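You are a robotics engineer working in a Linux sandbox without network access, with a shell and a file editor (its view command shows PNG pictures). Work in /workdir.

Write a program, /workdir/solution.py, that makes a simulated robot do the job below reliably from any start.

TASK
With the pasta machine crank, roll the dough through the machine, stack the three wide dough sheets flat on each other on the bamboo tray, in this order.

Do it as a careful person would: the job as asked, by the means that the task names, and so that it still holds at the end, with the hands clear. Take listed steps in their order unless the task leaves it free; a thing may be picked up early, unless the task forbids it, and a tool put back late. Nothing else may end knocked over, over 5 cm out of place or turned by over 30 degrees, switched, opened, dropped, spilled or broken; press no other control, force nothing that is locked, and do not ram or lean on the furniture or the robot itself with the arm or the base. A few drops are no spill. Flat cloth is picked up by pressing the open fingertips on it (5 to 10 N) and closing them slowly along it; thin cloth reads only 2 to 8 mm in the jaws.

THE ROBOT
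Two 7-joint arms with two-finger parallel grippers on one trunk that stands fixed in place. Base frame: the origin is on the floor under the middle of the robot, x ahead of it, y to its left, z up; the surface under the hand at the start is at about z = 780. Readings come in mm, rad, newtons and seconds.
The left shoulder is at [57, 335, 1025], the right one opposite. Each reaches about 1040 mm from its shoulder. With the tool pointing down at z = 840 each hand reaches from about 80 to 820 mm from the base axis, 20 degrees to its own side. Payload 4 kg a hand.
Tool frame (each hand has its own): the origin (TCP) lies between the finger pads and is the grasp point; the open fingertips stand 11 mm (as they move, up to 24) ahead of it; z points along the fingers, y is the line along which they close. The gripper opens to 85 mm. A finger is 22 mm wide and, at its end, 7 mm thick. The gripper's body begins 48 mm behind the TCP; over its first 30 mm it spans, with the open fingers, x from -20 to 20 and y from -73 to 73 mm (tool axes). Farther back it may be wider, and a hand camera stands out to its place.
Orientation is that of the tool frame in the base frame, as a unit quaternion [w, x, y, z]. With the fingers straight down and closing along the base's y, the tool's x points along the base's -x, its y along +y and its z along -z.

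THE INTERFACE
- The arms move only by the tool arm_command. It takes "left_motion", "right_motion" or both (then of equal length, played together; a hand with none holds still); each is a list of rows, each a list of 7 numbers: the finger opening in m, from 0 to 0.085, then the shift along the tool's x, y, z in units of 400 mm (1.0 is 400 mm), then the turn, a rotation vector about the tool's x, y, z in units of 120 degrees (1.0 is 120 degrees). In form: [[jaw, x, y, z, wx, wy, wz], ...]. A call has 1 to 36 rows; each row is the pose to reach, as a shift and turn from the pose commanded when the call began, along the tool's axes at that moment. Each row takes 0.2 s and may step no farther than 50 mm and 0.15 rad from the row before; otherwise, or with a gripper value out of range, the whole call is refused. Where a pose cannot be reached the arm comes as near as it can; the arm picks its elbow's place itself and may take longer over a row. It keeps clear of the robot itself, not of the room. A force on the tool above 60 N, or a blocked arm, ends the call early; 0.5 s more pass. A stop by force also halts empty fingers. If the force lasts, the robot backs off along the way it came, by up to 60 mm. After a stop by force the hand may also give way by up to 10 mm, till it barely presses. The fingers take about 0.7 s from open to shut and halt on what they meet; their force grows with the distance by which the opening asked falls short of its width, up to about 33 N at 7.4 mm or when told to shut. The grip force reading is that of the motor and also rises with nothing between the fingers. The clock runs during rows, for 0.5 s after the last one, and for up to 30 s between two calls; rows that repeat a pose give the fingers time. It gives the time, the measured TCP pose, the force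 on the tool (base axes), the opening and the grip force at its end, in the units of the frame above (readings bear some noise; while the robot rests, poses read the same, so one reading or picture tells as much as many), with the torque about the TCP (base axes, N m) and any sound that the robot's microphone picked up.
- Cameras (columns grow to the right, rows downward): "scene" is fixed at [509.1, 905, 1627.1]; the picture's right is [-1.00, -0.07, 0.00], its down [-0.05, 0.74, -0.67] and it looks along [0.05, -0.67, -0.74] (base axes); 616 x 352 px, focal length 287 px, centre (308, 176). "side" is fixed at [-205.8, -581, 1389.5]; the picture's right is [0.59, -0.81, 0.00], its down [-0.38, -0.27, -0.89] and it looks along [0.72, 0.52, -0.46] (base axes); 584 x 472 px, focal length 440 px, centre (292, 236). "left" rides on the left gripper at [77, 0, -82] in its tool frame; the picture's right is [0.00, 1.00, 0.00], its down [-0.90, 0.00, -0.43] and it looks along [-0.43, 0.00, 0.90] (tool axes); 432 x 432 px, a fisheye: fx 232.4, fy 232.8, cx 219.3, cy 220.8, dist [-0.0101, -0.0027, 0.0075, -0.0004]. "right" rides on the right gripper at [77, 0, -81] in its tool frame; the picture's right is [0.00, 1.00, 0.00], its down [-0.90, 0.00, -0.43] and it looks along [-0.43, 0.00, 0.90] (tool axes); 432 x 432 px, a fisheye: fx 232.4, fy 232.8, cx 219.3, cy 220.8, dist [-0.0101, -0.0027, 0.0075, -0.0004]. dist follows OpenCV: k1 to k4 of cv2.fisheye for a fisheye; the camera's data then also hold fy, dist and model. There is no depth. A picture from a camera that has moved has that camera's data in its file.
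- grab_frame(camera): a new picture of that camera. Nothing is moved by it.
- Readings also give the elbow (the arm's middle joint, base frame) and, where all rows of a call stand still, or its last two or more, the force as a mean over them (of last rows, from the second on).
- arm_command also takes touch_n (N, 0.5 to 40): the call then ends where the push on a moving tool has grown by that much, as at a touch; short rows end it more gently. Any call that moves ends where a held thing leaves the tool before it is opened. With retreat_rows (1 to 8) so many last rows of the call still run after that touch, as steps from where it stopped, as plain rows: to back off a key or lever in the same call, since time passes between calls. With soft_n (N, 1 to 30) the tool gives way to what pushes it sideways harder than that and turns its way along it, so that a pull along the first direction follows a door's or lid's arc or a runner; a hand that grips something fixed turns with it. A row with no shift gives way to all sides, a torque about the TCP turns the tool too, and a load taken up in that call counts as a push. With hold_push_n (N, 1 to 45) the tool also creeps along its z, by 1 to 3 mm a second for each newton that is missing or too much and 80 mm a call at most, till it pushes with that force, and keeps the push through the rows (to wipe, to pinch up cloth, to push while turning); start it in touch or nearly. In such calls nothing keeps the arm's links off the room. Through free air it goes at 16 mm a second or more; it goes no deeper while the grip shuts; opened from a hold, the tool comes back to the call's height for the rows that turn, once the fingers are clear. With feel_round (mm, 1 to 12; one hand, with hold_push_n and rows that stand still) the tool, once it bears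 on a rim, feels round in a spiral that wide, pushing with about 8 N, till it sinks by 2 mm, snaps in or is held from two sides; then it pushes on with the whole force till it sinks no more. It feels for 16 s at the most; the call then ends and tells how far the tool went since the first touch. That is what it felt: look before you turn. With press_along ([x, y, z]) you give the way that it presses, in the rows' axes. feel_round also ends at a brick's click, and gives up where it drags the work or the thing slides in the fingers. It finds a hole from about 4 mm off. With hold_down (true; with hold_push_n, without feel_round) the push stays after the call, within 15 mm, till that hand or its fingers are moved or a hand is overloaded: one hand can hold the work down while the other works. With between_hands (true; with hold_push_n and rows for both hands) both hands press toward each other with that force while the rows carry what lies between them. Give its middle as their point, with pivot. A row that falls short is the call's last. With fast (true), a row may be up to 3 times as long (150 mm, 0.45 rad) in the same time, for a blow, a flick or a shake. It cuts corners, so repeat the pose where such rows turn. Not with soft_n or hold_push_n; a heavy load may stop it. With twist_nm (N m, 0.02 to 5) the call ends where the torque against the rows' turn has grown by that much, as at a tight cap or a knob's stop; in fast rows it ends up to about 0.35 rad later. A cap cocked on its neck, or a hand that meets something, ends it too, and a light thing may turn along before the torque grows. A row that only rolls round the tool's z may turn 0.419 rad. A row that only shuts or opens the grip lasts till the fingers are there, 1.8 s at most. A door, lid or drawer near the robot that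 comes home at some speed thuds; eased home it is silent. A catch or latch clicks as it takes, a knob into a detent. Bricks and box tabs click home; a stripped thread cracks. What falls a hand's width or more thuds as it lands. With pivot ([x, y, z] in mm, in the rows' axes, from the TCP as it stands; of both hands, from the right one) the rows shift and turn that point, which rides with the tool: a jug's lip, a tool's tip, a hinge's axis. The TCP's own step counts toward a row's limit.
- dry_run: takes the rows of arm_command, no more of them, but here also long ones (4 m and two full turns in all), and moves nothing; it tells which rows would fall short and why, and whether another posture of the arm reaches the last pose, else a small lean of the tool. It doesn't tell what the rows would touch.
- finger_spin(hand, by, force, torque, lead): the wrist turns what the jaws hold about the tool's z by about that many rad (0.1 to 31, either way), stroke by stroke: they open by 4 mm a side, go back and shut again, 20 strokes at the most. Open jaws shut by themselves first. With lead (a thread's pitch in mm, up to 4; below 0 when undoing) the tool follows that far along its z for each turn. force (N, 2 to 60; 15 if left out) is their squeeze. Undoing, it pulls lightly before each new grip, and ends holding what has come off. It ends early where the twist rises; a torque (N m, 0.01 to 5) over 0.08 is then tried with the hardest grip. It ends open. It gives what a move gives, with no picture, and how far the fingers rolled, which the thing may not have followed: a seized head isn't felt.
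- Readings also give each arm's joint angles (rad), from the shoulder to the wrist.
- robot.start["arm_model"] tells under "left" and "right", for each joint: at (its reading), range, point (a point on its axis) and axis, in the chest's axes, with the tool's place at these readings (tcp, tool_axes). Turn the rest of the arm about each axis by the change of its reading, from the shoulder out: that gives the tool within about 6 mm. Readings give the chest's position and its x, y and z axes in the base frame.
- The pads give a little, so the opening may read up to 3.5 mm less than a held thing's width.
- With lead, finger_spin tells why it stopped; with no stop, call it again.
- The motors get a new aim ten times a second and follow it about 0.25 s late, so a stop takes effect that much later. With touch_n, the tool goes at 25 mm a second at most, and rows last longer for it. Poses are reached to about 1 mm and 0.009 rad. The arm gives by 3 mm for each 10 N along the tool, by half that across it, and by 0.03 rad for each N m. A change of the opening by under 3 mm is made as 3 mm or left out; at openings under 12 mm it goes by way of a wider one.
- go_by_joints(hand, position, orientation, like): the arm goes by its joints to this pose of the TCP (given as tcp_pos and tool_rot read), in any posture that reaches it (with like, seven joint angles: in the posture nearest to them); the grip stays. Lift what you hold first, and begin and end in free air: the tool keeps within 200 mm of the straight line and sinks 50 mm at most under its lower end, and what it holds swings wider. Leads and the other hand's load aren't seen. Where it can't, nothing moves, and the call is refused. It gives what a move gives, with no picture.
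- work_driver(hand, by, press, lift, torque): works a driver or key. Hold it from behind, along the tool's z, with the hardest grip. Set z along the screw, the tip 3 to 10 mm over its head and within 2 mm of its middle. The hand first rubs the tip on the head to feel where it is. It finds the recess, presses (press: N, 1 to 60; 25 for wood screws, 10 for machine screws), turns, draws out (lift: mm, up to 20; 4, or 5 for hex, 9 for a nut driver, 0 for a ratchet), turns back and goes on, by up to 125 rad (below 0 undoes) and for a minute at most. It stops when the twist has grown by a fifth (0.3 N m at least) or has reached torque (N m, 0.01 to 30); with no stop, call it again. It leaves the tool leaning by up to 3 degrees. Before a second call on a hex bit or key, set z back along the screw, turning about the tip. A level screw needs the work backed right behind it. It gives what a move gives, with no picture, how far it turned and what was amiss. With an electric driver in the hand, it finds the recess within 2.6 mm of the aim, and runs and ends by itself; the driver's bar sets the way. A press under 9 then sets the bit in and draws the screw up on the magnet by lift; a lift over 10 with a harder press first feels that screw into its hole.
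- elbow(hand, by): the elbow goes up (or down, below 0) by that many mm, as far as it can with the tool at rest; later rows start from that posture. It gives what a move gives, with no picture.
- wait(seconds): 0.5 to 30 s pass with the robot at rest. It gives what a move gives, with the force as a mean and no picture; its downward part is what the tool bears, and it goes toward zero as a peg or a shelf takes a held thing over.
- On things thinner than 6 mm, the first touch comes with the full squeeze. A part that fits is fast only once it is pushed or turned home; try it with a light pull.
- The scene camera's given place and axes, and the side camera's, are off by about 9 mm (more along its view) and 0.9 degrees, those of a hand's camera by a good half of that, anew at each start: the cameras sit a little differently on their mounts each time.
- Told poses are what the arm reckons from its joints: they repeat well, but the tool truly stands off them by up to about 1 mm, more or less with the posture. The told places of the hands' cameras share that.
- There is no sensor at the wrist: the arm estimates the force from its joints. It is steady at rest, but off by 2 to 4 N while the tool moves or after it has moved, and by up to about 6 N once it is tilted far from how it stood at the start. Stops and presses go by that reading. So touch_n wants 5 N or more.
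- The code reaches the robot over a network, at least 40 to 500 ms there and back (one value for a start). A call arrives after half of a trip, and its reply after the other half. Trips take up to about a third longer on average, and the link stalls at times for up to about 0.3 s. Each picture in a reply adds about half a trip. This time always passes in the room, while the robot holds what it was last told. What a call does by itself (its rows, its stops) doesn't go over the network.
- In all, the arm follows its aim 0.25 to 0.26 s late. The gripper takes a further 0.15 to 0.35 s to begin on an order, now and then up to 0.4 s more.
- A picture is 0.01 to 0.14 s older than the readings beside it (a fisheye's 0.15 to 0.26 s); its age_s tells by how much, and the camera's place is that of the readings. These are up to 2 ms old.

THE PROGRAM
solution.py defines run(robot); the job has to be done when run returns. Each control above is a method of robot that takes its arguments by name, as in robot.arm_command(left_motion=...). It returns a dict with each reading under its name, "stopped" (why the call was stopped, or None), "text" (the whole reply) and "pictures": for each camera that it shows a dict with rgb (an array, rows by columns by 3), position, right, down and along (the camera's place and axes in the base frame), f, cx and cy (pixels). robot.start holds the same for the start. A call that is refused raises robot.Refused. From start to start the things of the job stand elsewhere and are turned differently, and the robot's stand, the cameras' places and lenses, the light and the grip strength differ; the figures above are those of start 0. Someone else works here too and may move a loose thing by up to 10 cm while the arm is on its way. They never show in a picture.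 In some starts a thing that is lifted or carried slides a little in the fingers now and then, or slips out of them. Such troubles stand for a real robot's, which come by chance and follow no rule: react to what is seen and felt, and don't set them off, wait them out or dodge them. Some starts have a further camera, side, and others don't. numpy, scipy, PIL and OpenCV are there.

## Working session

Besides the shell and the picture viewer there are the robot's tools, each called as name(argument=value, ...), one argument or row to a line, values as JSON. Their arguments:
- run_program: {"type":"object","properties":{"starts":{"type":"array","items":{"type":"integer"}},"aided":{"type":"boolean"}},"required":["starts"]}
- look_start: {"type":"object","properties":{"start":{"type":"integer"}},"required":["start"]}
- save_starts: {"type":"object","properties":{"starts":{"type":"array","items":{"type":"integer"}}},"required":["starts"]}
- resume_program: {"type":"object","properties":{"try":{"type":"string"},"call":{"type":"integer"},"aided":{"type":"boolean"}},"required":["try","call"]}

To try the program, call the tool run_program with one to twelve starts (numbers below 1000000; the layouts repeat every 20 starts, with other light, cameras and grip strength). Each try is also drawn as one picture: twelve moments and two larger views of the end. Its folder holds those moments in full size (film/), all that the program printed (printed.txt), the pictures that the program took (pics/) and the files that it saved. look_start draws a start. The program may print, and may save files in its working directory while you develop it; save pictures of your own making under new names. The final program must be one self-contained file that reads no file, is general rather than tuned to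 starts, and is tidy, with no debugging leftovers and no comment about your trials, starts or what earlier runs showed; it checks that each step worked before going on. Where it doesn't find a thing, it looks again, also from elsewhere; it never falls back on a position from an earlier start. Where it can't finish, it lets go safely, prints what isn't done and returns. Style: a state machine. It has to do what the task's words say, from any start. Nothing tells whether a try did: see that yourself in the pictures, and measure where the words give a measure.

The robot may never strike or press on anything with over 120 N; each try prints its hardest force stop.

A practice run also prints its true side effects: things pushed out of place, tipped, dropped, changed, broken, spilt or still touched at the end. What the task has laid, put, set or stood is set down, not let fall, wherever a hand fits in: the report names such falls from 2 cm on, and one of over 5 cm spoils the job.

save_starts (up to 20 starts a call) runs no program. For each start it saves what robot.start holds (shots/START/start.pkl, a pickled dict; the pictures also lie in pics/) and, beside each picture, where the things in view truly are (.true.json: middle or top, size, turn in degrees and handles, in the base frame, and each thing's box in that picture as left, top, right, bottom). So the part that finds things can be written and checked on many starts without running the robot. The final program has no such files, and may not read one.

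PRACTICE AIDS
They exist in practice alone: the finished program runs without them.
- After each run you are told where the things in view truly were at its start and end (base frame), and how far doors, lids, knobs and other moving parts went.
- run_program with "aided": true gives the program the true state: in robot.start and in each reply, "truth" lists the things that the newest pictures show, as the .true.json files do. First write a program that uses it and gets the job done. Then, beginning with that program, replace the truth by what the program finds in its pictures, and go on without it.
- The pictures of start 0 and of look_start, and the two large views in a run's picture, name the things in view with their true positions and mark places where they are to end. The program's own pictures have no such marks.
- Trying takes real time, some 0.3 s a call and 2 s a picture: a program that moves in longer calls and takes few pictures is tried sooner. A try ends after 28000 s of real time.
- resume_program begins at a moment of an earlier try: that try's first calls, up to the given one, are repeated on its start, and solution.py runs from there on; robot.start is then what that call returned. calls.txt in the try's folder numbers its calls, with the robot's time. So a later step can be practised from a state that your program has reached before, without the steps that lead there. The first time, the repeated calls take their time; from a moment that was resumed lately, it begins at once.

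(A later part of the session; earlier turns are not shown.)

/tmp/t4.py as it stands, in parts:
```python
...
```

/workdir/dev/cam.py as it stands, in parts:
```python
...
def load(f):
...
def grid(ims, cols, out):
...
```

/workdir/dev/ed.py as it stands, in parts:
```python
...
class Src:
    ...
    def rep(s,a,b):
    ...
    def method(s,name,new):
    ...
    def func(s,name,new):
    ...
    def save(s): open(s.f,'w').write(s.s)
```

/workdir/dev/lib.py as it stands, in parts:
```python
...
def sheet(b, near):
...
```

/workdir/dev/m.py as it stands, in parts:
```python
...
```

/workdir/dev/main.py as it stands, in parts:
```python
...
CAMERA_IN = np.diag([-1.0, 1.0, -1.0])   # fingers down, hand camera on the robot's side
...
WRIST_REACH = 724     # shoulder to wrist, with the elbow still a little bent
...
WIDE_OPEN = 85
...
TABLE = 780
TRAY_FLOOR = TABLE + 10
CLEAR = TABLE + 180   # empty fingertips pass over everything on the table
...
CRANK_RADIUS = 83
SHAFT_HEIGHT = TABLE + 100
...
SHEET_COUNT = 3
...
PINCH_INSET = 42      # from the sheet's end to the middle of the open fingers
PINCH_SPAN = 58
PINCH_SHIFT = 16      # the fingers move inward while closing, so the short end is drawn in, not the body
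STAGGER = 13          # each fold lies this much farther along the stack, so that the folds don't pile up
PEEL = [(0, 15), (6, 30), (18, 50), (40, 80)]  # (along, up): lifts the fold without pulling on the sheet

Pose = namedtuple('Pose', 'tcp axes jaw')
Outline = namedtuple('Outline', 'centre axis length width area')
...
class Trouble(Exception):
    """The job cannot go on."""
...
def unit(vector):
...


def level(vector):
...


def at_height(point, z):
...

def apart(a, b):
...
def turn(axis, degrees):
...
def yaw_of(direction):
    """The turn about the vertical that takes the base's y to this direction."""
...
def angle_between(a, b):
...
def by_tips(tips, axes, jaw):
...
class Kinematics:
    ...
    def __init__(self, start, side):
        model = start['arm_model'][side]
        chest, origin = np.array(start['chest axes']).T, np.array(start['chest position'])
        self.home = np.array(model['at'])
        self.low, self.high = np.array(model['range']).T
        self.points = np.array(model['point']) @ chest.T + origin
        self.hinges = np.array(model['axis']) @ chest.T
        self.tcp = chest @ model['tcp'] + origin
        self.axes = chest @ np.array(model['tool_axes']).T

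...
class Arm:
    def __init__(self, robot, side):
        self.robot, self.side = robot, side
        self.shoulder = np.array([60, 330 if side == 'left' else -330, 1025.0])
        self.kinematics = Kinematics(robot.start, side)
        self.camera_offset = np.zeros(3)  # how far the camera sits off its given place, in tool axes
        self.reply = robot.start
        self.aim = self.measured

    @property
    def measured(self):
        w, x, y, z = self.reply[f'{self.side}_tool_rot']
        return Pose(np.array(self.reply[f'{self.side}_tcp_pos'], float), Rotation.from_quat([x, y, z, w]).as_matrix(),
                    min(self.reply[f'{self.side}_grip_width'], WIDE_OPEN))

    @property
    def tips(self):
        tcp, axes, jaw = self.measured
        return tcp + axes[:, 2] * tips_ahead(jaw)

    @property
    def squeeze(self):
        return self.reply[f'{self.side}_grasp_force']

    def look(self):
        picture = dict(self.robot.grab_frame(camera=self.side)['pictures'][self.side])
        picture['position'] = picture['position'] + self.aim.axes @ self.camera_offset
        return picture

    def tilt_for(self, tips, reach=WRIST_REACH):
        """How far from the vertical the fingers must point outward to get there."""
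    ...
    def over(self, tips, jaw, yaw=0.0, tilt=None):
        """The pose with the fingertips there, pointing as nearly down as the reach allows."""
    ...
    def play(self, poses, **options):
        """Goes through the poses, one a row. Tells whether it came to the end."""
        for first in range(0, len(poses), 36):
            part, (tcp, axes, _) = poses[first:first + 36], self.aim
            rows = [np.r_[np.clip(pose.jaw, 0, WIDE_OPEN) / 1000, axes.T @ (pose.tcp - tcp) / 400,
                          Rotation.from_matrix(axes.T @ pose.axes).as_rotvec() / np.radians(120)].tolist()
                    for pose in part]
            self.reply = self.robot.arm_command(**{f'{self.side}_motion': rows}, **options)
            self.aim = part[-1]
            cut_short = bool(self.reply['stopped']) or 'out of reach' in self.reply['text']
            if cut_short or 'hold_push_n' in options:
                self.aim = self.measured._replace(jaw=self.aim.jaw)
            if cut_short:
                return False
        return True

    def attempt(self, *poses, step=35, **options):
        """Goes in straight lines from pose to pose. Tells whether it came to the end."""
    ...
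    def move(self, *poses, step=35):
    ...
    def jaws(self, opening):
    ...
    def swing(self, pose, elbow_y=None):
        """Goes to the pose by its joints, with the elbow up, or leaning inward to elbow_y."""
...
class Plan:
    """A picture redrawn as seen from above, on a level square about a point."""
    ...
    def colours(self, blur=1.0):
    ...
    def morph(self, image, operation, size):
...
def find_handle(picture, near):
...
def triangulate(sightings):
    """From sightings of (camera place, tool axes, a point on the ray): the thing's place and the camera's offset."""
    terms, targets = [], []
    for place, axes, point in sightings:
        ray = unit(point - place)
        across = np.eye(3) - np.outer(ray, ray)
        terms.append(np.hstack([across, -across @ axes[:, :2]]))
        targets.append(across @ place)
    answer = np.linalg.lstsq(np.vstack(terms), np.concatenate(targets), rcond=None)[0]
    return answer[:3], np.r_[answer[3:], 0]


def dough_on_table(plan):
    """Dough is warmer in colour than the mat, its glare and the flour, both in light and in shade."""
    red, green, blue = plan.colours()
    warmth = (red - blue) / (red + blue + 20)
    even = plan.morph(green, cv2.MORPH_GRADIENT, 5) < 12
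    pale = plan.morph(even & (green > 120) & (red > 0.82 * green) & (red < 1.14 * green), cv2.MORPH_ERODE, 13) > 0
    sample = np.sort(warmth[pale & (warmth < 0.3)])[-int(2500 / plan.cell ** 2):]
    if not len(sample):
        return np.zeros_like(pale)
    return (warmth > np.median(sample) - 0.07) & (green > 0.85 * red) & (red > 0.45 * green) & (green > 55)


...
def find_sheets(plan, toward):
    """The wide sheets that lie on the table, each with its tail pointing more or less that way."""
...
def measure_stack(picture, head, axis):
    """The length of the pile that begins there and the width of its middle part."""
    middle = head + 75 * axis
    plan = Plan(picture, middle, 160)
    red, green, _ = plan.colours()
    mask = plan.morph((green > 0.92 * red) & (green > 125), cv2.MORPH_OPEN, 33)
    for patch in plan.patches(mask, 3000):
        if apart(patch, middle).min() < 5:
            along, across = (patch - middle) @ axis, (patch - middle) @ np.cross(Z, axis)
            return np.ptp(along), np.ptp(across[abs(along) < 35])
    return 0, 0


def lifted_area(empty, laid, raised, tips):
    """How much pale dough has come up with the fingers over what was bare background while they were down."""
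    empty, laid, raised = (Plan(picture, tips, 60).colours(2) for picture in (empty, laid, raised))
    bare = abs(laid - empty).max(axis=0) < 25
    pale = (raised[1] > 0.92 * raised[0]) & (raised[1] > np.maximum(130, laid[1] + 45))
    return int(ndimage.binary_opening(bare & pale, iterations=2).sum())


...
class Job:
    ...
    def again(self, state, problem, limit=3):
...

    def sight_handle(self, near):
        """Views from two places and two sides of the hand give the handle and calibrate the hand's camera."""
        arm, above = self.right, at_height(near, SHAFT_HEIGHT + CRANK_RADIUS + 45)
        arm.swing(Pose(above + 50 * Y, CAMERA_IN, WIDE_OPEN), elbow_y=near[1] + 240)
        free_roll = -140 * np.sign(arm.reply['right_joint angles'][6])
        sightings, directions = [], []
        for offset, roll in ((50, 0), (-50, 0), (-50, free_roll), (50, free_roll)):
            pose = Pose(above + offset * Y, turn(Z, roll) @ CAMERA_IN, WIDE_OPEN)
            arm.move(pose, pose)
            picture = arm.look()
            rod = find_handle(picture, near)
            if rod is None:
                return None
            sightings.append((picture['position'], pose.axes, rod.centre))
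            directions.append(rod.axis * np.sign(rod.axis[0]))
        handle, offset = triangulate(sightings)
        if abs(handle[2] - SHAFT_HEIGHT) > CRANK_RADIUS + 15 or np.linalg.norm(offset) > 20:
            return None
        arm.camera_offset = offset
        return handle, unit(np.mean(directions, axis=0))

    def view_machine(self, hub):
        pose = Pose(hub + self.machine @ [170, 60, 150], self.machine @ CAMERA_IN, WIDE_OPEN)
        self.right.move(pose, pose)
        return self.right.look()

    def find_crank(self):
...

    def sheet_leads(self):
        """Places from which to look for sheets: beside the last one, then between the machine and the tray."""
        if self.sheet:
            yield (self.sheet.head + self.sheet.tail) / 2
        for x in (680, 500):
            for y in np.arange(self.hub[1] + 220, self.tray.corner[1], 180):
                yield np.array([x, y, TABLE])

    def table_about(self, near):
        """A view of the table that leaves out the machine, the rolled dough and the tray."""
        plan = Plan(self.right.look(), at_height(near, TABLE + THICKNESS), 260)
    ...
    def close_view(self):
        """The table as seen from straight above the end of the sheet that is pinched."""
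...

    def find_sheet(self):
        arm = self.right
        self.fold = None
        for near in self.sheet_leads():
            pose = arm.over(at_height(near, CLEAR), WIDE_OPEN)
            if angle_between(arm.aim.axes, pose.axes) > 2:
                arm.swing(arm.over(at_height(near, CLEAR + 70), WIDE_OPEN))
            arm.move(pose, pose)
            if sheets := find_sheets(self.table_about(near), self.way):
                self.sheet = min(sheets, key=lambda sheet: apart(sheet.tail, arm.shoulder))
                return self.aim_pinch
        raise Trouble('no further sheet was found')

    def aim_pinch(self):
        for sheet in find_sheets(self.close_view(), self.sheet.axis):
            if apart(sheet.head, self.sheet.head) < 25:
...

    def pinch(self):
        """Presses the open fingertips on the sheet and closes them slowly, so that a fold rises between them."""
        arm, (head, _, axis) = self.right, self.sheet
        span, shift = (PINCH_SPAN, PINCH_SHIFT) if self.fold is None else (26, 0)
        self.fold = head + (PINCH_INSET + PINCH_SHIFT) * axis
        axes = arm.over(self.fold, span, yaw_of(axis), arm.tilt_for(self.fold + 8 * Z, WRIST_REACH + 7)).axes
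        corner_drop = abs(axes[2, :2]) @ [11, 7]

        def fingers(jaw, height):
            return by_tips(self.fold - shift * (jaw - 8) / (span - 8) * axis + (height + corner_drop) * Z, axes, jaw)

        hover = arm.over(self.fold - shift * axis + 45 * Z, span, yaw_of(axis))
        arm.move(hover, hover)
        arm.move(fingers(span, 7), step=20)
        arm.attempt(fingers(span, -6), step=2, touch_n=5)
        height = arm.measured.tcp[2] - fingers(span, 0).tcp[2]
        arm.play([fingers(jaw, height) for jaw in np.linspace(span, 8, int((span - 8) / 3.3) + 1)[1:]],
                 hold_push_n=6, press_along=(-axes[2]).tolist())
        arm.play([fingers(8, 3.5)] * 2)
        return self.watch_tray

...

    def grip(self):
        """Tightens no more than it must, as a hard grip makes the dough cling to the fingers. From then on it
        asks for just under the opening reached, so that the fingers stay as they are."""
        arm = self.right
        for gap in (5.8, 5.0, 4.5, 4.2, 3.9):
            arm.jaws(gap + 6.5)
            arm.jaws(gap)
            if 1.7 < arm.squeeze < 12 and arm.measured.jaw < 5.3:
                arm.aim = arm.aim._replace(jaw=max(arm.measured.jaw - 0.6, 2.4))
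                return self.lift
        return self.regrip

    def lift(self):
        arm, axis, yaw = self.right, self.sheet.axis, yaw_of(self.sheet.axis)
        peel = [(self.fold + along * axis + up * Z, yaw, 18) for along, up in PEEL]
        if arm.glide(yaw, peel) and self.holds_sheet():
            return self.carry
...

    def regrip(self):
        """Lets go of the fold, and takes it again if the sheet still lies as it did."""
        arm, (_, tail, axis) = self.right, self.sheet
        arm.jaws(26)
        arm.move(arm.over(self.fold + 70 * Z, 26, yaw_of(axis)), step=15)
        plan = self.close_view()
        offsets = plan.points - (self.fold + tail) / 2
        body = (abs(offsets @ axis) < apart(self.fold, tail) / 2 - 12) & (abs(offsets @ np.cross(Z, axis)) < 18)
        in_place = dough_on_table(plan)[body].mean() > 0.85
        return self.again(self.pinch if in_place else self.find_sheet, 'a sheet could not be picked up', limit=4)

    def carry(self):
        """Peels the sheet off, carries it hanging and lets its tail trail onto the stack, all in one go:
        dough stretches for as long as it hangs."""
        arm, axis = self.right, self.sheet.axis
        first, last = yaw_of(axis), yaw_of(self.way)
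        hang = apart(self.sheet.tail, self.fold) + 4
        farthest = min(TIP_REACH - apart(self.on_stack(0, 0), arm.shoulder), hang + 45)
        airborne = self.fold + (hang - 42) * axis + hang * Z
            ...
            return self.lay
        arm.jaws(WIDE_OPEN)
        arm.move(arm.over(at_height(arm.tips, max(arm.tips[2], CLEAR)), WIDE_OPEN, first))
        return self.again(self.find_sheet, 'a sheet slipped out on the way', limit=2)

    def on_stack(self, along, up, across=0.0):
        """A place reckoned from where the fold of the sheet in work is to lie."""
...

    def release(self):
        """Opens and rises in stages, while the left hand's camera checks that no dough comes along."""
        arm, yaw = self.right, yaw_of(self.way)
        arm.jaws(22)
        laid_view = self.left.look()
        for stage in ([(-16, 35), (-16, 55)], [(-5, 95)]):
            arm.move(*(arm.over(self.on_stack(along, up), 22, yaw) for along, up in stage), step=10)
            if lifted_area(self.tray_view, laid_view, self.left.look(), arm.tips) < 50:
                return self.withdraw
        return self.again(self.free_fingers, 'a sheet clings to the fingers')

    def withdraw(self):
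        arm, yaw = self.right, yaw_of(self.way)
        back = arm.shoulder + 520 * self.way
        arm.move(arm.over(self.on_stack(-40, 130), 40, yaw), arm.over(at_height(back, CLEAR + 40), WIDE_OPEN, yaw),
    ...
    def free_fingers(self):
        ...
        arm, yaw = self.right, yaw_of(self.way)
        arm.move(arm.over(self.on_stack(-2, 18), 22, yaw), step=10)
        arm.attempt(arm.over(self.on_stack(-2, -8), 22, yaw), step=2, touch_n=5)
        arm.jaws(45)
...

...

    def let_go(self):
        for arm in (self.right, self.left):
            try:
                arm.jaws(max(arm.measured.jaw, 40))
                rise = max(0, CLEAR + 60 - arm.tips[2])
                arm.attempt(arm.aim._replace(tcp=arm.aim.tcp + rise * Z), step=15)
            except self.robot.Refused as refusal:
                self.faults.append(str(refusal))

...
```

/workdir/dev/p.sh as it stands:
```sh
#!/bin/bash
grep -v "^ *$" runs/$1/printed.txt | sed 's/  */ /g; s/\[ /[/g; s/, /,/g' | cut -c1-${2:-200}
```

```bash
cd /workdir; cat > dev/l.sh <<'E'
#!/bin/bash
for d in runs/$1_start*; do r=$(basename $d); echo "== ${r#*start}"; bash dev/p.sh $r 700 | sed 's/stopped in //; s/(right hand): the held thing left the tool; the comma/LEFT/; s/ lifted0//; s/ same//; s/The dough is rolled.*/OK/' | cut -c1-${2:-400}; done
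E
bash dev/l.sh 029 | grep -v "^hub"
```

```text
== 61
piece1 hub [326.4 -498.7 880. ] spoke [8.9 69.5 -44.5] yaw -7.3 cam [9.8 1.5 0. ]
Not done: it found no way there; nothing moved; the dough was not seen to come through the machine; only 0 of 3 sheets are stacked
== 62
piece1 hub [334.9 -505.3 880. ] spoke [5.3 76.8 -31.1] yaw -3.9 cam [-2. -2.6 0. ]
piece0 piece1 tray err [-4. 4.5] tilt 22
pinch 5.9/0.9 [5.8]3.7/4.1 lift 3.1/3.4 carry 2.8/2.4 lay 2.8/2.4 #97 rel top16 [-34 -32 148 164] stack[208 61] che top9 [-35 -32 148 164] t262.7 wall557
Not done: a sheet could not be made out from close by; only 1 of 3 sheets are stacked
== 64
piece1 hub [337.1 -507.6 880. ] spoke [4.5 77.6 -29.1] yaw -3.4 cam [3.8 -2.8 0. ]
piece0 piece1 tray err [-18. 9.1] tilt 23
pinch 5.2/1.9 [5.8]4.0/4.6 lift 3.6/2.8 carry 3.2/2.3 lay 3.2/2.7 #93 rel top21 [-28 -27 161 173] stack[180 54] che top12 [-29 -14 161 173] t228.9 wall525
pinch 6.0/2.0 [5.8]3.6/4.9 lift 3.2/3.6 carry 3.2/3.0 lay 2.8/3.2 #120 rel top24 [-18 2 163 164] stack[170 56] che top14 [-18 -6 163 164] t282.5 wall699
pinch 6.4/0.9 [5.8]3.6/4.6 lift 3.2/2.5 carry 3.2/2.6 lay 3.2/2.8 #147 rel top26 [0 13 149 170] stack[153 63] che top17 [-1 15 149 170] t336.7 wall868
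OK
== 65
piece1 hub [327.9 -613.3 880. ] spoke [1.6 82.8 5. ] yaw -1.1 cam [2.6 -1.1 0. ]
Not done: it found no way there; nothing moved; the dough was not seen to come through the machine; only 0 of 3 sheets are stacked
== 67
piece1 hub [335.3 -457.9 880. ] spoke [5.6 78.9 -25.2] yaw -4.0 cam [-0.7 -1.2 0. ]
piece0 piece1 tray err [-0.3 -2.8] tilt 23
pinch 7.1/1.0 [5.8]5.2/2.6 lift 4.8/1.3 carry 4.8/0.6 lay 4.8/0.6 #93 rel top17 [-32 -31 157 169] stack[108 58] che top8 [-32 -30 157 169] t238.0 wall556
pinch 7.1/0.9 [5.8]4.8/2.5 lift 4.3/1.5 carry 4.3/1.1 lay 4.3/0.9 #120 rel top19 [-14 -10 162 164] stack[146 62] che top13 [-16 -14 162 164] t294.6 wall741
pinch 7.6/0.8 [5.8]5.6/1.7 [5.0]4.1/3.1 lift 3.6/1.4 carry 3.6/1.6 lay 3.6/2.1 #149 rel top22 [2 3 153 171] stack[167 66] che top16 [1 12 148 171] t352.9 wall940
Not done: sheet 1 does not lie flat and in line on the stack
== 68
piece1 hub [334.6 -451.5 880. ] spoke [6.6 72.9 -39.2] yaw -5.2 cam [0.4 0.1 0. ]
piece0 piece1 tray err [-4. 6.2] tilt 25
pinch 6.5/0.8 [5.8]4.5/3.6 lift 3.5/2.4 carry 3.5/1.7 lay 3.5/1.6 #93 rel top19 [-30 -29 157 169] stack[212 60] che top10 [-30 -18 157 169] t231.8 wall518
pinch 4.8/1.3 [5.8]4.0/2.9 lift 4.0/1.5 carry 3.5/1.2 lay 3.5/0.6 #120 rel top24 [-15 -7 153 154] stack[216 59] che top15 [-15 -6 153 154] t285.4 wall690
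pinch 6.5/1.4 [5.8]4.5/0.3 [5.0]4.8/0.1 [4.5]4.8/0.1 [4.2]4.0/1.5 [3.9]4.5/0.1 pinch 5.2/0.4 same [5.8]5.2/0.1 [5.0]1.5/16.2 [4.5]4.5/0.3 [4.2]5.2/0.1 [3.9]4.0/0.0 pinch 6.8/0.9 same [5.8]4.0/2.3 lift 3.2/0.5 carry 3.2/0.2 lay 3.2/0.1 #191 rel top39 [26 29 131 161] stack[213 93] che top26 [28 29 131 162] t394.7 wall1169
Not done: sheet 3 does not lie flat and in line on the stack
== 70
piece1 hub [335.9 -456.4 880. ] spoke [5.1 77.3 -29.8] yaw -3.7 cam [6.2 4.8 0. ]
piece0 piece1 tray err [-8.4 2.8] tilt 23
pinch 6.9/0.9 [5.8]4.3/3.5 lift 4.0/1.6 carry 4.0/1.8 lay 4.0/1.7 #93 rel top23 [-29 -19 154 166] stack[205 58] che top12 [-31 -19 154 166] t226.6 wall529
pinch 5.3/1.4 [5.8]3.6/4.3 lift 3.3/2.4 carry 3.3/1.8 lay 2.6/1.5 #120 rel top23 [-16 -14 155 158] stack[199 60] che top15 [-15 -12 156 158] t280.0 wall705
pinch 5.3/0.9 [5.8]2.6/9.8 << row 5 the held thing left the tool; t>> lift 1.7/0.0 pinch 6.9/1.1 same [5.8]3.6/1.5 [5.0]5.3/0.1 [4.5]4.0/0.1 [4.2]4.3/0.1 [3.9]1.3/23.0 pinch 6.9/0.7 same [5.8]3.6/6.1 lift 2.6/2.9 carry 2.6/2.9 lay 2.6/2.3 #185 rel top54 [3 21 144 165] stack[201 60] che top15 [-14 -7 155 158] t381.9 wall1140
OK
== 71
piece1 hub [338.4 -504.1 880. ] spoke [4.5 75.5 -34.1] yaw -3.4 cam [4.6 -2. 0. ]
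piece0 piece1 tray err [-9.5 0.7] tilt 21
pinch 6.4/0.9 [5.8]4.1/4.4 lift 3.5/2.8 carry 3.5/2.3 lay 3.5/2.4 #93 rel top19 [-29 -25 161 172] stack[207 58] che top9 [-30 -25 161 172] t227.7 wall530
pinch 6.4/0.2 [5.8]3.5/4.0 lift 3.2/2.6 carry 3.2/1.6 lay 2.9/1.8 #120 rel top23 [-11 -10 158 160] stack[212 63] che top16 [-10 -8 158 160] t282.4 wall703
pinch 4.9/0.7 [5.8]4.1/1.7 [5.0]6.1/0.3 [4.5]2.9/3.5 lift 2.3/2.3 carry 2.0/1.3 lay 2.3/1.3 #151 rel top26 [-16 2 166 183] stack[210 75] che top18 [-15 3 166 183] t341.1 wall925
OK
```

```bash
cd /workdir
cat > /tmp/t7.py <<'E'
import sys,glob,json; sys.path.insert(0,'dev')
from cam import load, grid
from main import *
DY=lambda n:{3:50,7:50,8:50,10:50,9:100,5:-100,18:-100}.get(n%20,0)
ims=[]
for s in (61,65,68):
    for f in sorted(glob.glob(f'runs/029_start{s}/pics/*_right.png'))[2:6]:
        plan=Plan(load(f),np.array([353,-431+DY(s),848.]),60,0.5)
        red,green,blue=plan.colours(); m=(red > 70) & (blue < 0.4 * red) & (green > 0.36 * red) & (green < 0.92 * red)
        im=plan.rgb.astype(np.uint8).copy(); im[plan.morph(m,cv2.MORPH_GRADIENT,1)>0]=(0,0,255); ims.append(im[::-1,::-1])
grid(ims,4,'/tmp/a.png')
E
python3 /tmp/t7.py
```

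```text
(no output)
```

View /tmp/a.png

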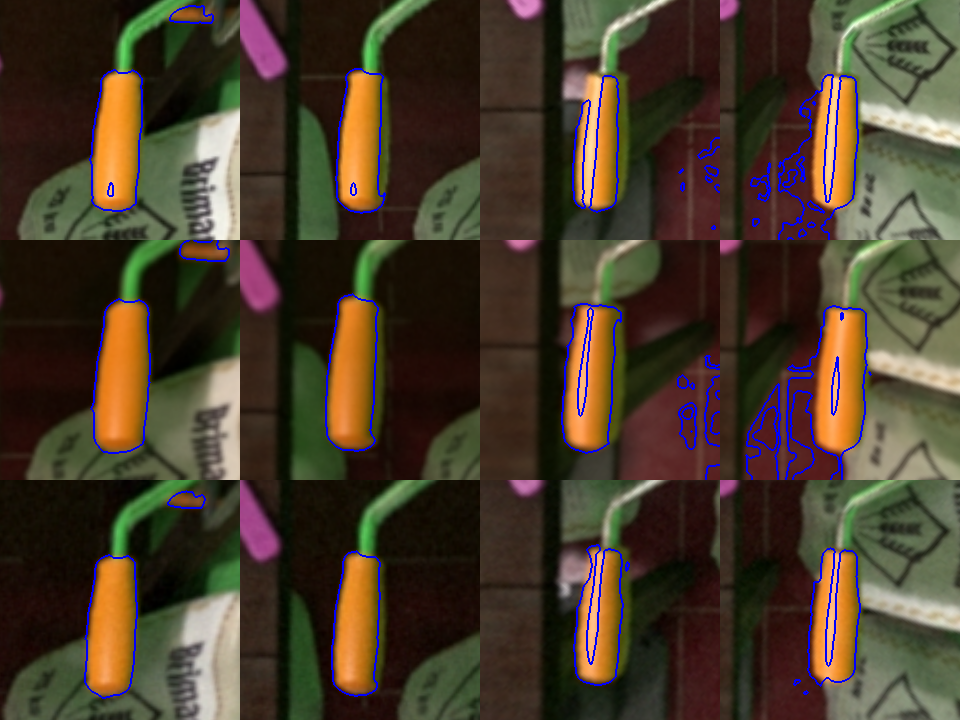

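```bash
cd /workdir && python3 - <<'E'
import sys; sys.path.insert(0,'dev')
from ed import Src
s=Src()
s.func('orange_things','''
def orange_things(plan):
    """Bright orange patches, together with their shaded sides and highlights."""
    red, green, blue = plan.colours()
    yellowish = (green - blue > 25) & (blue < 0.4 * red) & (red > 0.85 * green)
    bright = yellowish & (red > 125) & (green < 0.8 * red)
    mask = yellowish & plan.morph(bright, cv2.MORPH_DILATE, 15)
    patches = plan.patches(plan.morph(plan.morph(mask, cv2.MORPH_CLOSE, 11), cv2.MORPH_OPEN, 9), 400)
    return [shape for shape in map(plan.outline, patches) if shape.area < 8000]
''')
s.save()
E
cat > dev/t_handle.py <<'E'
import sys,glob,json; sys.path.insert(0,'dev')
from cam import load, grid
from main import *
np.set_printoptions(precision=1,suppress=True)
DY=lambda n:{3:50,7:50,8:50,10:50,9:100,5:-100,18:-100}.get(n%20,0)
def axes_of(c):
    y=np.array(c['right']); x=-0.903*np.array(c['down'])-0.43*np.array(c['along']); return np.column_stack([x,y,np.cross(x,y)])
E=[];seen=set()
for d in sorted(glob.glob('runs/0[2-9]*')):
    n=int(d.split('start')[1]); F=sorted(glob.glob(d+'/pics/*_right.png'))
    if int(d[5:8])<22 or len(F)<6 or n in seen: continue
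    seen.add(n); H=np.array([343,-431+DY(n),848.]); S=[];D=[]
    for f in F[2:6]:
        c=load(f); r=find_handle(c,H); S.append((np.array(c['position']),axes_of(c),r.centre)); D.append(yaw_of(np.cross(Z,r.axis*np.sign(r.axis[0]))))
    h,o=triangulate(S); res=max(np.linalg.norm(np.cross(h-p-a@o,unit(q-p))) for p,a,q in S); E.append([*(h-H),np.mean(D),np.ptp(D),res])
E=np.array(E); print(len(E),'mean',E.mean(0),'min',E.min(0),'max',E.max(0))
o=[]
for i in range(20):
    H=np.array([343,-431+DY(i),848.]); r=[]
    for cam in ('right','scene','side'):
        for f in glob.glob(f'shots/{i}/pics/000_{cam}.png'):
            r.append([int(apart(s.centre,H)) for s in orange_things(Plan(load(f),np.array([450,-200,850.]),550,2.)) if 200<s.centre[0]<700])
    o.append(r)
print(str(o).replace(' ',''))
E
python3 dev/t_handle.py; for s in 61 65; do bash dev/p.sh 029_start$s 100 | grep -v "^Not"; tail -7 runs/029_start$s/calls.txt | head -3 | cut -c1-170; done
```

```text
18 mean [-1.2  0.2 -0.3 -4.4  4.   1.1] min [ -2.7  -0.7 -11.3  -5.6   2.    0.2] max [ 0.6  1.   9.8 -3.8  8.5  2.7]
[[[7],[38],[6,114]],[[14],[31],[35]],[[12],[38],[2,167]],[[3],[11],[28]],[[6],[29],[17]],[[5],[30],[13,150]],[[7],[32],[23]],[[3],[57],[48]],[[3],[75],[51]],[[8],[32],[11]],[[3],[36],[11]],[[1],[3],[52]],[[6],[52],[9]],[[2],[7],[44]],[[6],[21],[15]],[[6],[35],[22]],[[8],[3],[24]],[[7],[27],[24]],[[6],[32,880],[7]],[[8],[38],[5]]]
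piece1 hub [326.4 -498.7 880. ] spoke [8.9 69.5 -44.5] yaw -7.3 cam [9.8 1.5 0. ]
hub [325.4 -506.3 880.6] [351.6] t97.3 wall252
hub [325.4 -506.6 880.3] [412.6] t114.5 wall293
hub [325.4 -506.6 880.3] spoke [9.6 74.4 35.6] yaw -7.3 cam [-6.4 -0.4 0. ]
hub [325.4 -507. 879.8] [439.9] t141.9 wall336
95 188.0 s go_by_joints
96 189.0 s arm_command
97 189.1 s grab_frame
piece1 hub [327.9 -613.3 880. ] spoke [1.6 82.8 5. ] yaw -1.1 cam [2.6 -1.1 0. ]
hub [327.9 -613.3 880. ] [-0.0] t74.0 wall113
hub [327.9 -613.3 880. ] spoke [1.6 81.9 13.3] yaw -1.1 cam [-2. -0.7 0. ]
hub [327.9 -613.3 880. ] [-0.0] t101.1 wall157
hub [327.9 -613.3 880. ] spoke [1.6 82.5 8.7] yaw -1.1 cam [3.8 -0.7 0. ]
hub [327.9 -613.3 880. ] [-0.0] t127.7 wall198
78 138.0 s grab_frame
79 139.5 s arm_command
80 139.6 s grab_frame
```

```bash
cd /workdir && grep -c "yellowish" dev/main.py; cat > /tmp/t8.py <<'E'
exec(open('dev/t_handle.py').read().split("E=[]")[0])
for d in sorted(glob.glob('runs/029*'))+sorted(glob.glob('runs/026*'))[:3]:
    n=int(d.split('start')[1]); F=sorted(glob.glob(d+'/pics/*_right.png')); H=np.array([343,-431+DY(n),848.]); S=[]; o=[]
    for f in F[2:6]:
        c=load(f); r=find_handle(c,H); S.append((np.array(c['position']),axes_of(c),r.centre)); o.append(f'{(r.centre-H)[1]:.1f}/{r.length:.0f}x{r.width:.0f}')
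    print(n,' '.join(o),f'dz{(triangulate(S)[0]-H)[2]:.1f}',f"f{c['f']:.0f}")
E
python3 /tmp/t8.py; awk '$2>105 && $2<115' runs/029_start61/calls.txt | tr '\n' ';'
```

```text
3
61 0.5/67x24 -2.1/68x24 -0.4/62x25 1.8/63x22 dz-6.1 f232
62 3.6/67x23 3.8/68x24 -3.0/58x21 -1.9/62x22 dz-1.0 f232
64 2.5/69x24 2.6/70x26 1.3/66x25 0.3/65x22 dz1.3 f232
65 -2.0/73x26 2.2/74x27 3.2/71x27 -1.0/68x24 dz9.8 f232
67 1.0/71x25 3.0/71x26 2.0/68x25 -0.1/66x23 dz4.8 f232
68 3.3/67x24 -0.3/67x25 -1.5/66x25 1.7/62x22 dz-8.5 f232
70 -3.9/69x24 -4.2/70x26 9.3/64x25 8.3/65x24 dz0.6 f232
71 4.3/67x23 2.1/67x24 1.5/65x23 3.1/63x22 dz-4.7 f232
60 0.6/70x25 1.2/69x26 4.5/65x25 3.6/66x23 dz1.8 f232
63 -4.3/69x24 -4.6/69x25 3.3/66x22 4.2/65x23 dz-1.4 f232
66 3.8/68x24 3.9/69x25 -4.2/66x23 -4.7/64x22 dz0.6 f232
46 107.5 s arm_command;47 109.9 s arm_command;48 111.9 s arm_command;49 113.1 s arm_command;50 114.5 s arm_command;51 114.6 s grab_frame;
```

```bash
cd /workdir && awk '$2>96 && $2<143' runs/029_start61/calls.txt | awk '{printf "%s:%s:%s ",$1,$2,substr($4,1,4)}'; cat > solution.py <<'E'
def run(robot):
    t = robot.start['text']
    print(robot.start['stopped'], [l for l in t.split('\n') if not l.startswith(('left', 'chest', 'truth'))][:12])
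E
```

```text
41:97.3:arm_ 42:99.0:go_b 43:100.6:arm_ 44:102.2:arm_ 45:104.7:arm_ 46:107.5:arm_ 47:109.9:arm_ 48:111.9:arm_ 49:113.1:arm_ 50:114.5:arm_ 51:114.6:grab 52:116.1:go_b 53:117.7:arm_ 54:117.8:grab 55:119.2:arm_ 56:119.3:grab 57:124.0:arm_ 58:124.1:grab 59:125.5:arm_ 60:125.6:grab 61:131.6:go_b 62:132.8:arm_ 63:134.9:arm_ 64:137.3:arm_ 65:139.3:arm_ 66:140.5:arm_ 67:141.9:arm_ 68:142.0:grab 
```

resume_program(
  try="029_start61",
  call=48,
)

```text
start 61: the program ran to its end; ended at 112 s after 0 calls; force stops 0; side effects: none; picture: runs/030_start61/film.png
truly, at the start (base frame, mm): pasta machine crank middle [503.0, -495.0, 871.0], turned to -0.0 degrees (shut 0.0, open 360.0); flattened dough piece middle [532.0, -547.0, 901.0]; dough sheet middle [804.0, -276.0, 782.0]; dough sheet middle [740.0, -286.0, 782.0]; dough sheet middle [676.0, -285.0, 782.0]; bamboo tray middle [636.0, 440.0, 796.0], turned -83.0 degrees; purple spatula middle [522.0, -296.0, 784.0], turned -151.0 degrees; dough lump middle [616.0, 74.0, 827.0]; floury dough bowl middle [608.0, 58.0, 827.0], turned -90.0 degrees; plain roller middle [566.0, -548.0, 880.0], turned to -0.0 degrees (shut 0.0, open 360.0); thickness dial middle [668.0, -536.0, 880.0], turned to 45.0 degrees (shut 0.0, open 270.0); left wide noodle roller middle [563.0, -600.0, 887.0], turned to 0.0 degrees (shut 0.0, open 360.0); right wide noodle roller middle [562.0, -617.0, 887.0], turned to 0.0 degrees (shut 0.0, open 360.0); left fine noodle roller middle [561.0, -635.0, 887.0], turned to 0.0 degrees (shut 0.0, open 360.0); dough ball middle [797.0, 105.0, 797.0]
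truly, at the end (base frame, mm): pasta machine crank middle [503.0, -496.0, 891.0], turned to 412.6 degrees (shut 0.0, open 360.0); flattened dough piece middle [541.0, -461.0, 788.0]; dough sheet middle [804.0, -276.0, 782.0]; dough sheet middle [740.0, -286.0, 782.0]; dough sheet middle [676.0, -285.0, 782.0]; bamboo tray middle [636.0, 440.0, 796.0], turned -83.0 degrees; plain roller middle [566.0, -548.0, 880.0], turned to 412.6 degrees (shut 0.0, open 360.0); purple spatula middle [522.0, -296.0, 784.0], turned -151.0 degrees; right wide noodle roller middle [562.0, -617.0, 887.0], turned to 0.0 degrees (shut 0.0, open 360.0); dough lump middle [616.0, 74.0, 827.0]; floury dough bowl middle [608.0, 58.0, 827.0], turned -90.0 degrees; right fine noodle roller middle [560.0, -652.0, 887.0], turned to 0.0 degrees (shut 0.0, open 360.0); thickness dial middle [668.0, -536.0, 880.0], turned to 44.9 degrees (shut 0.0, open 270.0); baking powder lid middle [750.0, -585.0, 884.0], turned 100.0 degrees; baking powder tub middle [750.0, -585.0, 835.0], turned 100.0 degrees; dough ball middle [797.0, 105.0, 797.0]
truly, parts that move: pasta machine crank turns from 0 (shut) to 360 (open) degrees: -0 at the start, -0 to 412.6 on the way, 412.6 at the end; plain roller turns from 0 (shut) to 360 (open) degrees: -0 at the start, -0 to 412.6 on the way, 412.6 at the end; thickness dial turns from 0 (shut) to 270 (open) degrees: 45 at the start, 44.9 to 45 on the way, 44.9 at the end; left wide noodle roller turns from 0 (shut) to 360 (open) degrees: 0 at the start, 0 to 0 on the way, 0 at the end; right wide noodle roller turns from 0 (shut) to 360 (open) degrees: 0 at the start, 0 to 0 on the way, 0 at the end; left fine noodle roller turns from 0 (shut) to 360 (open) degrees: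 0 at the start, 0 to 0 on the way, 0 at the end; right fine noodle roller turns from 0 (shut) to 360 (open) degrees: 0 at the start, 0 to 0 on the way, 0 at the end
None ['time: 111.9', 'right_tcp_pos: [334.8, -434.3, 919.9]', 'right_tool_rot: [0.007, 0.037, 0.994, 0.103]', 'right_wrist_force: [-0.4, 2.0, -1.2]', 'right_moment: [0.02, 0.08, -0.19]', 'right_grip_width: 34.3', 'right_grasp_force: 0.1', 'right_joint angles: [0.475, 0.494, 1.433, 2.142, -0.67, 1.204, -1.899]', 'right_elbow: [247.2, -245.9, 1391.9]', "right hand out of reach, approached as far as the arm can: row 1 (row 1: the arm can't take that pose from this posture; short by 0.0 mm and 0.052 rad)", "right joints allow a turn about the tool's z of: [1.745, -5.585]"]
```

```bash
cd /workdir; L=($(ls runs/029_start70/pics/*left.png)); R=($(ls runs/029_start62/pics/*right.png)); python3 dev/m.py /tmp/a.png 4 0.9 crop=40,20,400,300 ${L[@]: -3:2} ${R[@]: -2}
```

```text
(no output)
```

View /tmp/a.png

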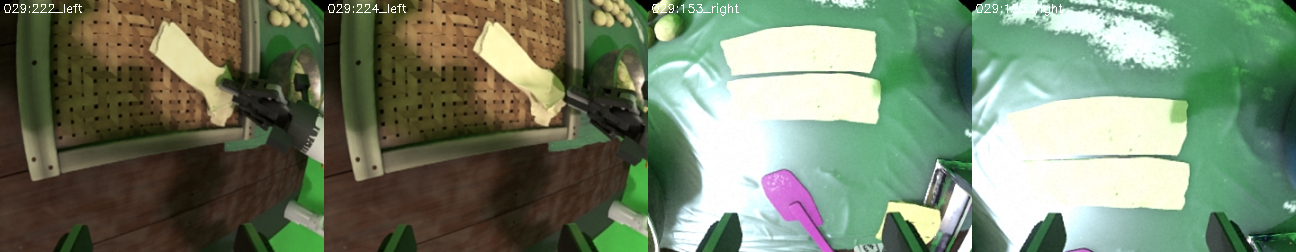

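```bash
cd /workdir && cat > /tmp/t9.py <<'E'
import sys,glob,json; sys.path.insert(0,'dev')
from cam import load, grid
from main import *
ims=[]
for f in sorted(glob.glob('runs/029_start62/pics/*_right.png'))[-2:]:
    plan=Plan(load(f),np.array([760,-285,782.5]),140); m=dough_on_table(plan)
    ims+=[plan.rgb.astype(np.uint8)[::-1,::-1],(m[...,None]*np.ones(3)*255).astype(np.uint8)[::-1,::-1]]
    print([plan.rgb[120,k].astype(int).tolist() for k in (20,70,140,200,230,260)],[(s.head.round(),s.tail.round()) for s in find_sheets(plan,Y)])
grid(ims,4,'/tmp/a.png')
E
python3 /tmp/t9.py
```

```text
[[95, 170, 121], [253, 254, 227], [254, 254, 233], [255, 254, 242], [254, 254, 241], [254, 254, 255]] [(array([ 810., -369.,  780.]), array([ 806., -175.,  780.]))]
[[100, 168, 127], [254, 254, 224], [255, 254, 228], [253, 252, 239], [255, 255, 250], [253, 254, 254]] []
```

View /tmp/a.png

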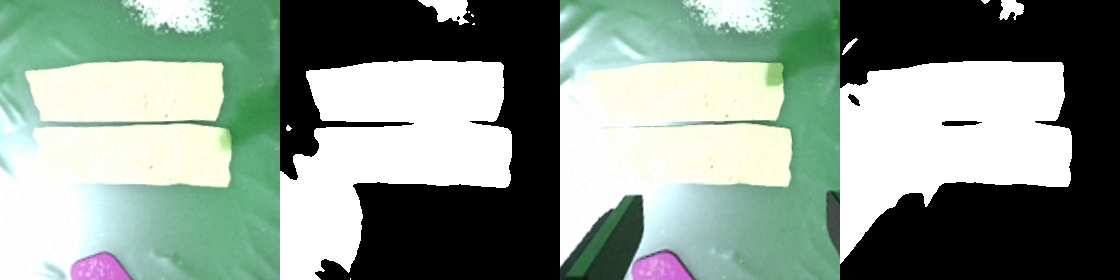

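```bash
cd /workdir && python3 - <<'E'
import sys; sys.path.insert(0,'dev')
from ed import Src
s=Src()
s.rep("""            cut_short = bool(self.reply['stopped']) or 'out of reach' in self.reply['text']
""","""            cut_short = bool(self.reply['stopped']) or ('out of reach' in self.reply['text'] and not self.arrived)
""")
s.rep("""    def look(self):
""","""    @property
    def arrived(self):
        tcp, axes, _ = self.measured
        return np.linalg.norm(tcp - self.aim.tcp) < 5 and angle_between(axes, self.aim.axes) < 0.1

    @property
    def lost_load(self):
        return 'left the tool' in (self.reply['stopped'] or '')

    def look(self):
""")
s.rep("-across @ axes[:, :2]]","-across @ axes]")
s.rep("return answer[:3], np.r_[answer[3:], 0]","return answer[:3], answer[3:]")
s.rep("""    return (warmth > np.median(sample) - 0.07) & (green > 0.85 * red) & (red > 0.45 * green) & (green > 55)
""","""    least = max(np.median(sample) - 0.07, np.median(sample) / 4, 0.008)
    return (warmth > least) & (green > 0.85 * red) & (red > 0.45 * green) & (green > 55)


def dough_cover(plan, start, axis, length):
    \"\"\"The share of a narrow strip of the table that dough covers.\"\"\"
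    offsets = plan.points - (start + length / 2 * axis)
    strip = (abs(offsets @ axis) < length / 2) & (abs(offsets @ np.cross(Z, axis)) < 18)
    return dough_on_table(plan)[strip].mean()
""")
s.method('sight_handle','''
    def sight_handle(self, near):
        """Views from two sides, with the hand turned two ways, give the handle and calibrate the hand's camera."""
        arm, pivot = self.right, at_height(near, SHAFT_HEIGHT - 30)
        above = (CRANK_RADIUS + 85) * Z
        try:
            arm.swing(Pose(pivot + above, CAMERA_IN, WIDE_OPEN), elbow_y=near[1] + 240)
        except self.robot.Refused:
            return None
        free_roll = -140 * np.sign(arm.reply['right_joint angles'][6])
        sightings, directions = [], []
        for lean, roll in ((-18, 0), (16, 0), (16, free_roll), (-18, free_roll)):
            pose = Pose(pivot + turn(X, lean) @ above, turn(X, lean) @ turn(Z, roll) @ CAMERA_IN, WIDE_OPEN)
            arm.attempt(pose, pose)
            picture = arm.look()
            rod = find_handle(picture, near)
            if rod is None:
                return None
            sightings.append((picture['position'], arm.aim.axes, rod.centre))
            directions.append(rod.axis * np.sign(rod.axis[0]))
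        handle, offset = triangulate(sightings)
        if abs(handle[2] - SHAFT_HEIGHT) > CRANK_RADIUS + 15 or np.linalg.norm(offset) > 25:
            return None
        arm.camera_offset = arm.camera_offset + offset
        return handle, unit(np.mean(directions, axis=0))
''')
s.method('sheet_leads','''
    def sheet_leads(self):
        """Places from which to look for sheets: around the likeliest one, then between the machine and the tray."""
        likely = (self.sheet.head + self.sheet.tail) / 2 if self.sheet else np.array([680, self.hub[1] + 220, TABLE])
        for shift in (30 * Y, 120 * Y, 60 * X - 40 * Y):
            yield likely + shift
        for x in (680, 500):
            for y in np.arange(self.hub[1] + 220, self.tray.corner[1], 180):
                yield np.array([x, y, TABLE])
''')
s.method('find_sheet','''
    def find_sheet(self):
        """Takes the nearest sheet. Glare may hide one, so it looks from other places while any is missing."""
        arm, sheets = self.right, []
        for views, near in enumerate(self.sheet_leads(), 1):
            pose = arm.over(at_height(near, CLEAR), WIDE_OPEN)
            if angle_between(arm.aim.axes, pose.axes) > 2:
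                arm.swing(arm.over(at_height(near, CLEAR + 70), WIDE_OPEN))
            arm.move(pose, pose)
            sheets = max(sheets, find_sheets(self.table_about(near), self.way), key=len)
            if len(sheets) >= (SHEET_COUNT - self.stacked if views < 3 else 1):
                self.sheet = min(sheets, key=lambda sheet: apart(sheet.tail, arm.shoulder))
                return self.confirm_sheet
        raise Trouble('no further sheet was found')
''')
s.method('aim_pinch','''
    def confirm_sheet(self):
        """A last look, as someone may have moved the sheet."""
        plan, (head, _, axis) = self.close_view(), self.sheet
        if dough_cover(plan, head + 8 * axis, axis, 100) > 0.9 and dough_cover(plan, head - 28 * axis, axis, 20) < 0.3:
            self.fold = head + (PINCH_INSET + PINCH_SHIFT) * axis
            return self.pinch
        return self.again(self.find_sheet, 'a sheet was not where it had been seen')

    def at_fold(self, jaw, height, along=0.0):
        """The pose with the lowest corner of the fingertips that high above the table."""
        arm, axis = self.right, self.sheet.axis
        axes = arm.over(self.fold, jaw, yaw_of(axis), arm.tilt_for(self.fold + 8 * Z, WRIST_REACH + 7)).axes
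        return by_tips(self.fold + along * axis + (height + abs(axes[2, :2]) @ [11, 7]) * Z, axes, jaw)
''')
s.method('pinch','''
    def pinch(self):
        """Presses the open fingertips on the sheet and closes them slowly, so that a fold rises between them."""
        arm, axis = self.right, self.sheet.axis

        def fingers(jaw, height):
            return self.at_fold(jaw, height, -PINCH_SHIFT * (jaw - 8) / (PINCH_SPAN - 8))

        hover = arm.over(self.fold - PINCH_SHIFT * axis + 45 * Z, PINCH_SPAN, yaw_of(axis))
        arm.move(hover, hover)
        arm.move(fingers(PINCH_SPAN, 7), step=20)
        arm.attempt(fingers(PINCH_SPAN, -6), step=2, touch_n=5)
        height = arm.measured.tcp[2] - fingers(PINCH_SPAN, 0).tcp[2]
        arm.play([fingers(jaw, height) for jaw in np.linspace(PINCH_SPAN, 8, 16)[1:]],
                 hold_push_n=6, press_along=(-arm.aim.axes[2]).tolist())
        arm.play([fingers(8, 3.5)] * 2)
        return self.watch_tray
''')
s.method('grip','''
    def grip(self):
        """Tightens no more than it must, as a hard grip makes the dough cling to the fingers. From then on it
        asks for just under the opening reached, so that the fingers stay as they are."""
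        arm, gap = self.right, 5.8
        for _ in range(7):
            arm.jaws(gap + 6.5)
            arm.jaws(gap)
            if arm.squeeze > 1.2 and arm.measured.jaw < 5.3:
                arm.play([arm.aim._replace(jaw=max(arm.measured.jaw - 0.6, LEAST_GAP))] * 4)
                if 1 < arm.squeeze < 8 and arm.measured.jaw > LEAST_GAP - 0.5:
                    return self.lift
            if arm.squeeze < 3:
                gap = max(gap - 0.7, LEAST_GAP)
        return self.regrip
''')
s.rep("STAGGER = 13 ","LEAST_GAP = 2.4       # asked to close farther than this, the fingers squeeze with all their force\nSTAGGER = 13 ")
s.method('regrip','''
    def regrip(self):
        """Lets go of the fold, and takes it again if the sheet still lies as it did."""
        arm, axis = self.right, self.sheet.axis
        hover = arm.over(self.fold + 70 * Z, 34, yaw_of(axis))
        arm.jaws(34)
        arm.move(hover, step=15)
        start_over = self.again(self.find_sheet, 'a sheet could not be picked up', limit=4)
        if dough_cover(self.close_view(), self.fold, axis, 90) < 0.85:
            return start_over
        arm.move(hover, hover, hover, self.at_fold(34, 25), step=20)
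        arm.attempt(self.at_fold(34, 3.5), step=4, touch_n=5)
        arm.play([arm.aim._replace(jaw=jaw) for jaw in np.linspace(34, 8, 9)])
        return self.watch_tray
''')
s.rep("""        arm.jaws(WIDE_OPEN)
        arm.move(arm.over(at_height(arm.tips, max""","""        if not arm.lost_load:
            raise Trouble('the right arm was held up while it carried a sheet')
        arm.jaws(WIDE_OPEN)
        arm.move(arm.over(at_height(arm.tips, max""")
s.method('release','''
    def release(self):
        """Opens and rises in an arc over the sheet, while the left hand's camera checks that no dough comes along."""
        arm, yaw = self.right, yaw_of(self.way)
        arm.jaws(22)
        laid_view = self.left.look()
        arm.move(*(arm.over(self.on_stack(along, up), 22, yaw) for along, up in RISE), step=12)
        if lifted_area(self.tray_view, laid_view, self.left.look(), arm.tips) > 150:
            return self.again(self.free_fingers, 'a sheet clings to the fingers')
        back = arm.shoulder + 520 * self.way
        arm.move(arm.over(self.on_stack(-40, 140), 40, yaw), arm.over(at_height(back, CLEAR + 40), WIDE_OPEN, yaw),
                 arm.over(at_height(self.fold - 60 * X, CLEAR), WIDE_OPEN))
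        return self.flatten
''')
s.method('withdraw','')
s.rep("""        arm.move(arm.over(self.on_stack(-2, 18), 22, yaw), step=10)
""","""        arm.move(*(arm.over(self.on_stack(along, up), 22, yaw) for along, up in [*RISE[::-1], (-2, 18)]), step=12)
""")
s.rep("""without pulling on the sheet
""","""without pulling on the sheet
RISE = [(-14, 35), (0, 62), (50, 110)]         # takes the open fingers off the fold and goes on in the same manner
""")
s.rep("Plan(picture, tips, 60).colours(2)","Plan(picture, tips, 45).colours(2)")
s.rep("np.maximum(130, laid[1] + 45)","np.maximum(115, laid[1] + 35)")
s.rep("""    mask = plan.morph((green > 0.92 * red) & (green > 125), cv2.MORPH_OPEN, 33)
""","""    lit, shaded = (green > 0.92 * red) & (green > 125), (green > 1.22 * red) & (green > 70)
    mask = plan.morph(lit | shaded, cv2.MORPH_OPEN, 33)
""")
s.rep("""    def let_go(self):
        for arm in (self.right, self.left):
            try:
""","""    def let_go(self):
        \"\"\"Sets down whatever is held, opens the fingers and raises both hands.\"\"\"
        for arm in (self.right, self.left):
            try:
                if arm.measured.jaw < 8:
                    fall = max(0, arm.tips[2] - TRAY_FLOOR - 10)
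                    arm.attempt(arm.aim._replace(tcp=arm.aim.tcp - fall * Z), step=5, touch_n=5)
""")
s.save()
E
python3 /tmp/t4.py | cut -c1-60 | tr '\n' ' '; python3 /tmp/t9.py | sed 's/.*\]\] //'; cat > /tmp/t10.py <<'E'
import sys,glob,json; sys.path.insert(0,'dev')
from cam import load
from main import *
for d in sorted(glob.glob('runs/02[69]*')):
    o=[]
    for f in sorted(glob.glob(d+'/pics/*_left.png')):
        c=load(f)
        if c['position'][2]<1030:
            way=-np.array(c['right']); way=unit(level(way)); ac=np.cross(Z,way)
            head=at_height(np.array(c['position'])-60*way+62*ac,793); o.append('%dx%d'%measure_stack(c,head,way))
    print(d[-2:],*o,end='; ')
E
python3 /tmp/t10.py
```

```text
 020_start20 006:669/211,739/203,798/200 011:668/211,738/203, 020_start23 011:671/211,743/204,810/201 026:647/150,741/204, 020_start27 010:668/207,738/200,805/198 029:736/198,803/195  020_start29 011:667/204,736/197,802/194 030:735/196,803/195  020_start35 006:668/208,738/200,798/198 010:667/209,738/203, 020_start38 006:662/207,731/199,797/195 010:663/205,732/197, 023_start43 105:666/212,737/202,805/199 112:666/210,737/202, 024_start43 024:666/211,737/202,805/199 026:667/211,738/203, 024_start46 024:678/208,747/201,815/198 026:677/210,747/204, 024_start49 024:670/205,739/195,805/193 026:670/203,738/195, 024_start58 024:670/207,740/200,808/196 026:670/206,740/198, [(array([ 740., -376.,  780.]), array([ 752., -225.,  780.])), (array([ 809., -369.,  780.]), array([ 806., -176.,  780.]))]
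[(array([ 741., -377.,  780.]), array([ 753., -221.,  780.])), (array([ 809., -369.,  780.]), array([ 807., -177.,  780.]))]
60 191x57 191x57 195x61; 63 186x58 207x88 206x96; 66 200x57 206x58 207x65; 69 179x60 186x60 190x63; 75; 78 212x60 220x65 220x66; 61; 62 207x61; 64 180x54 182x54 172x55 175x56 158x64; 65; 67 109x58 113x58 147x62 131x62 170x67; 68 212x60 212x61 218x59 218x59 218x96; 70 205x59 205x59 200x60 206x60 206x61; 71 207x58 207x58 214x64 214x64 214x76; 
```

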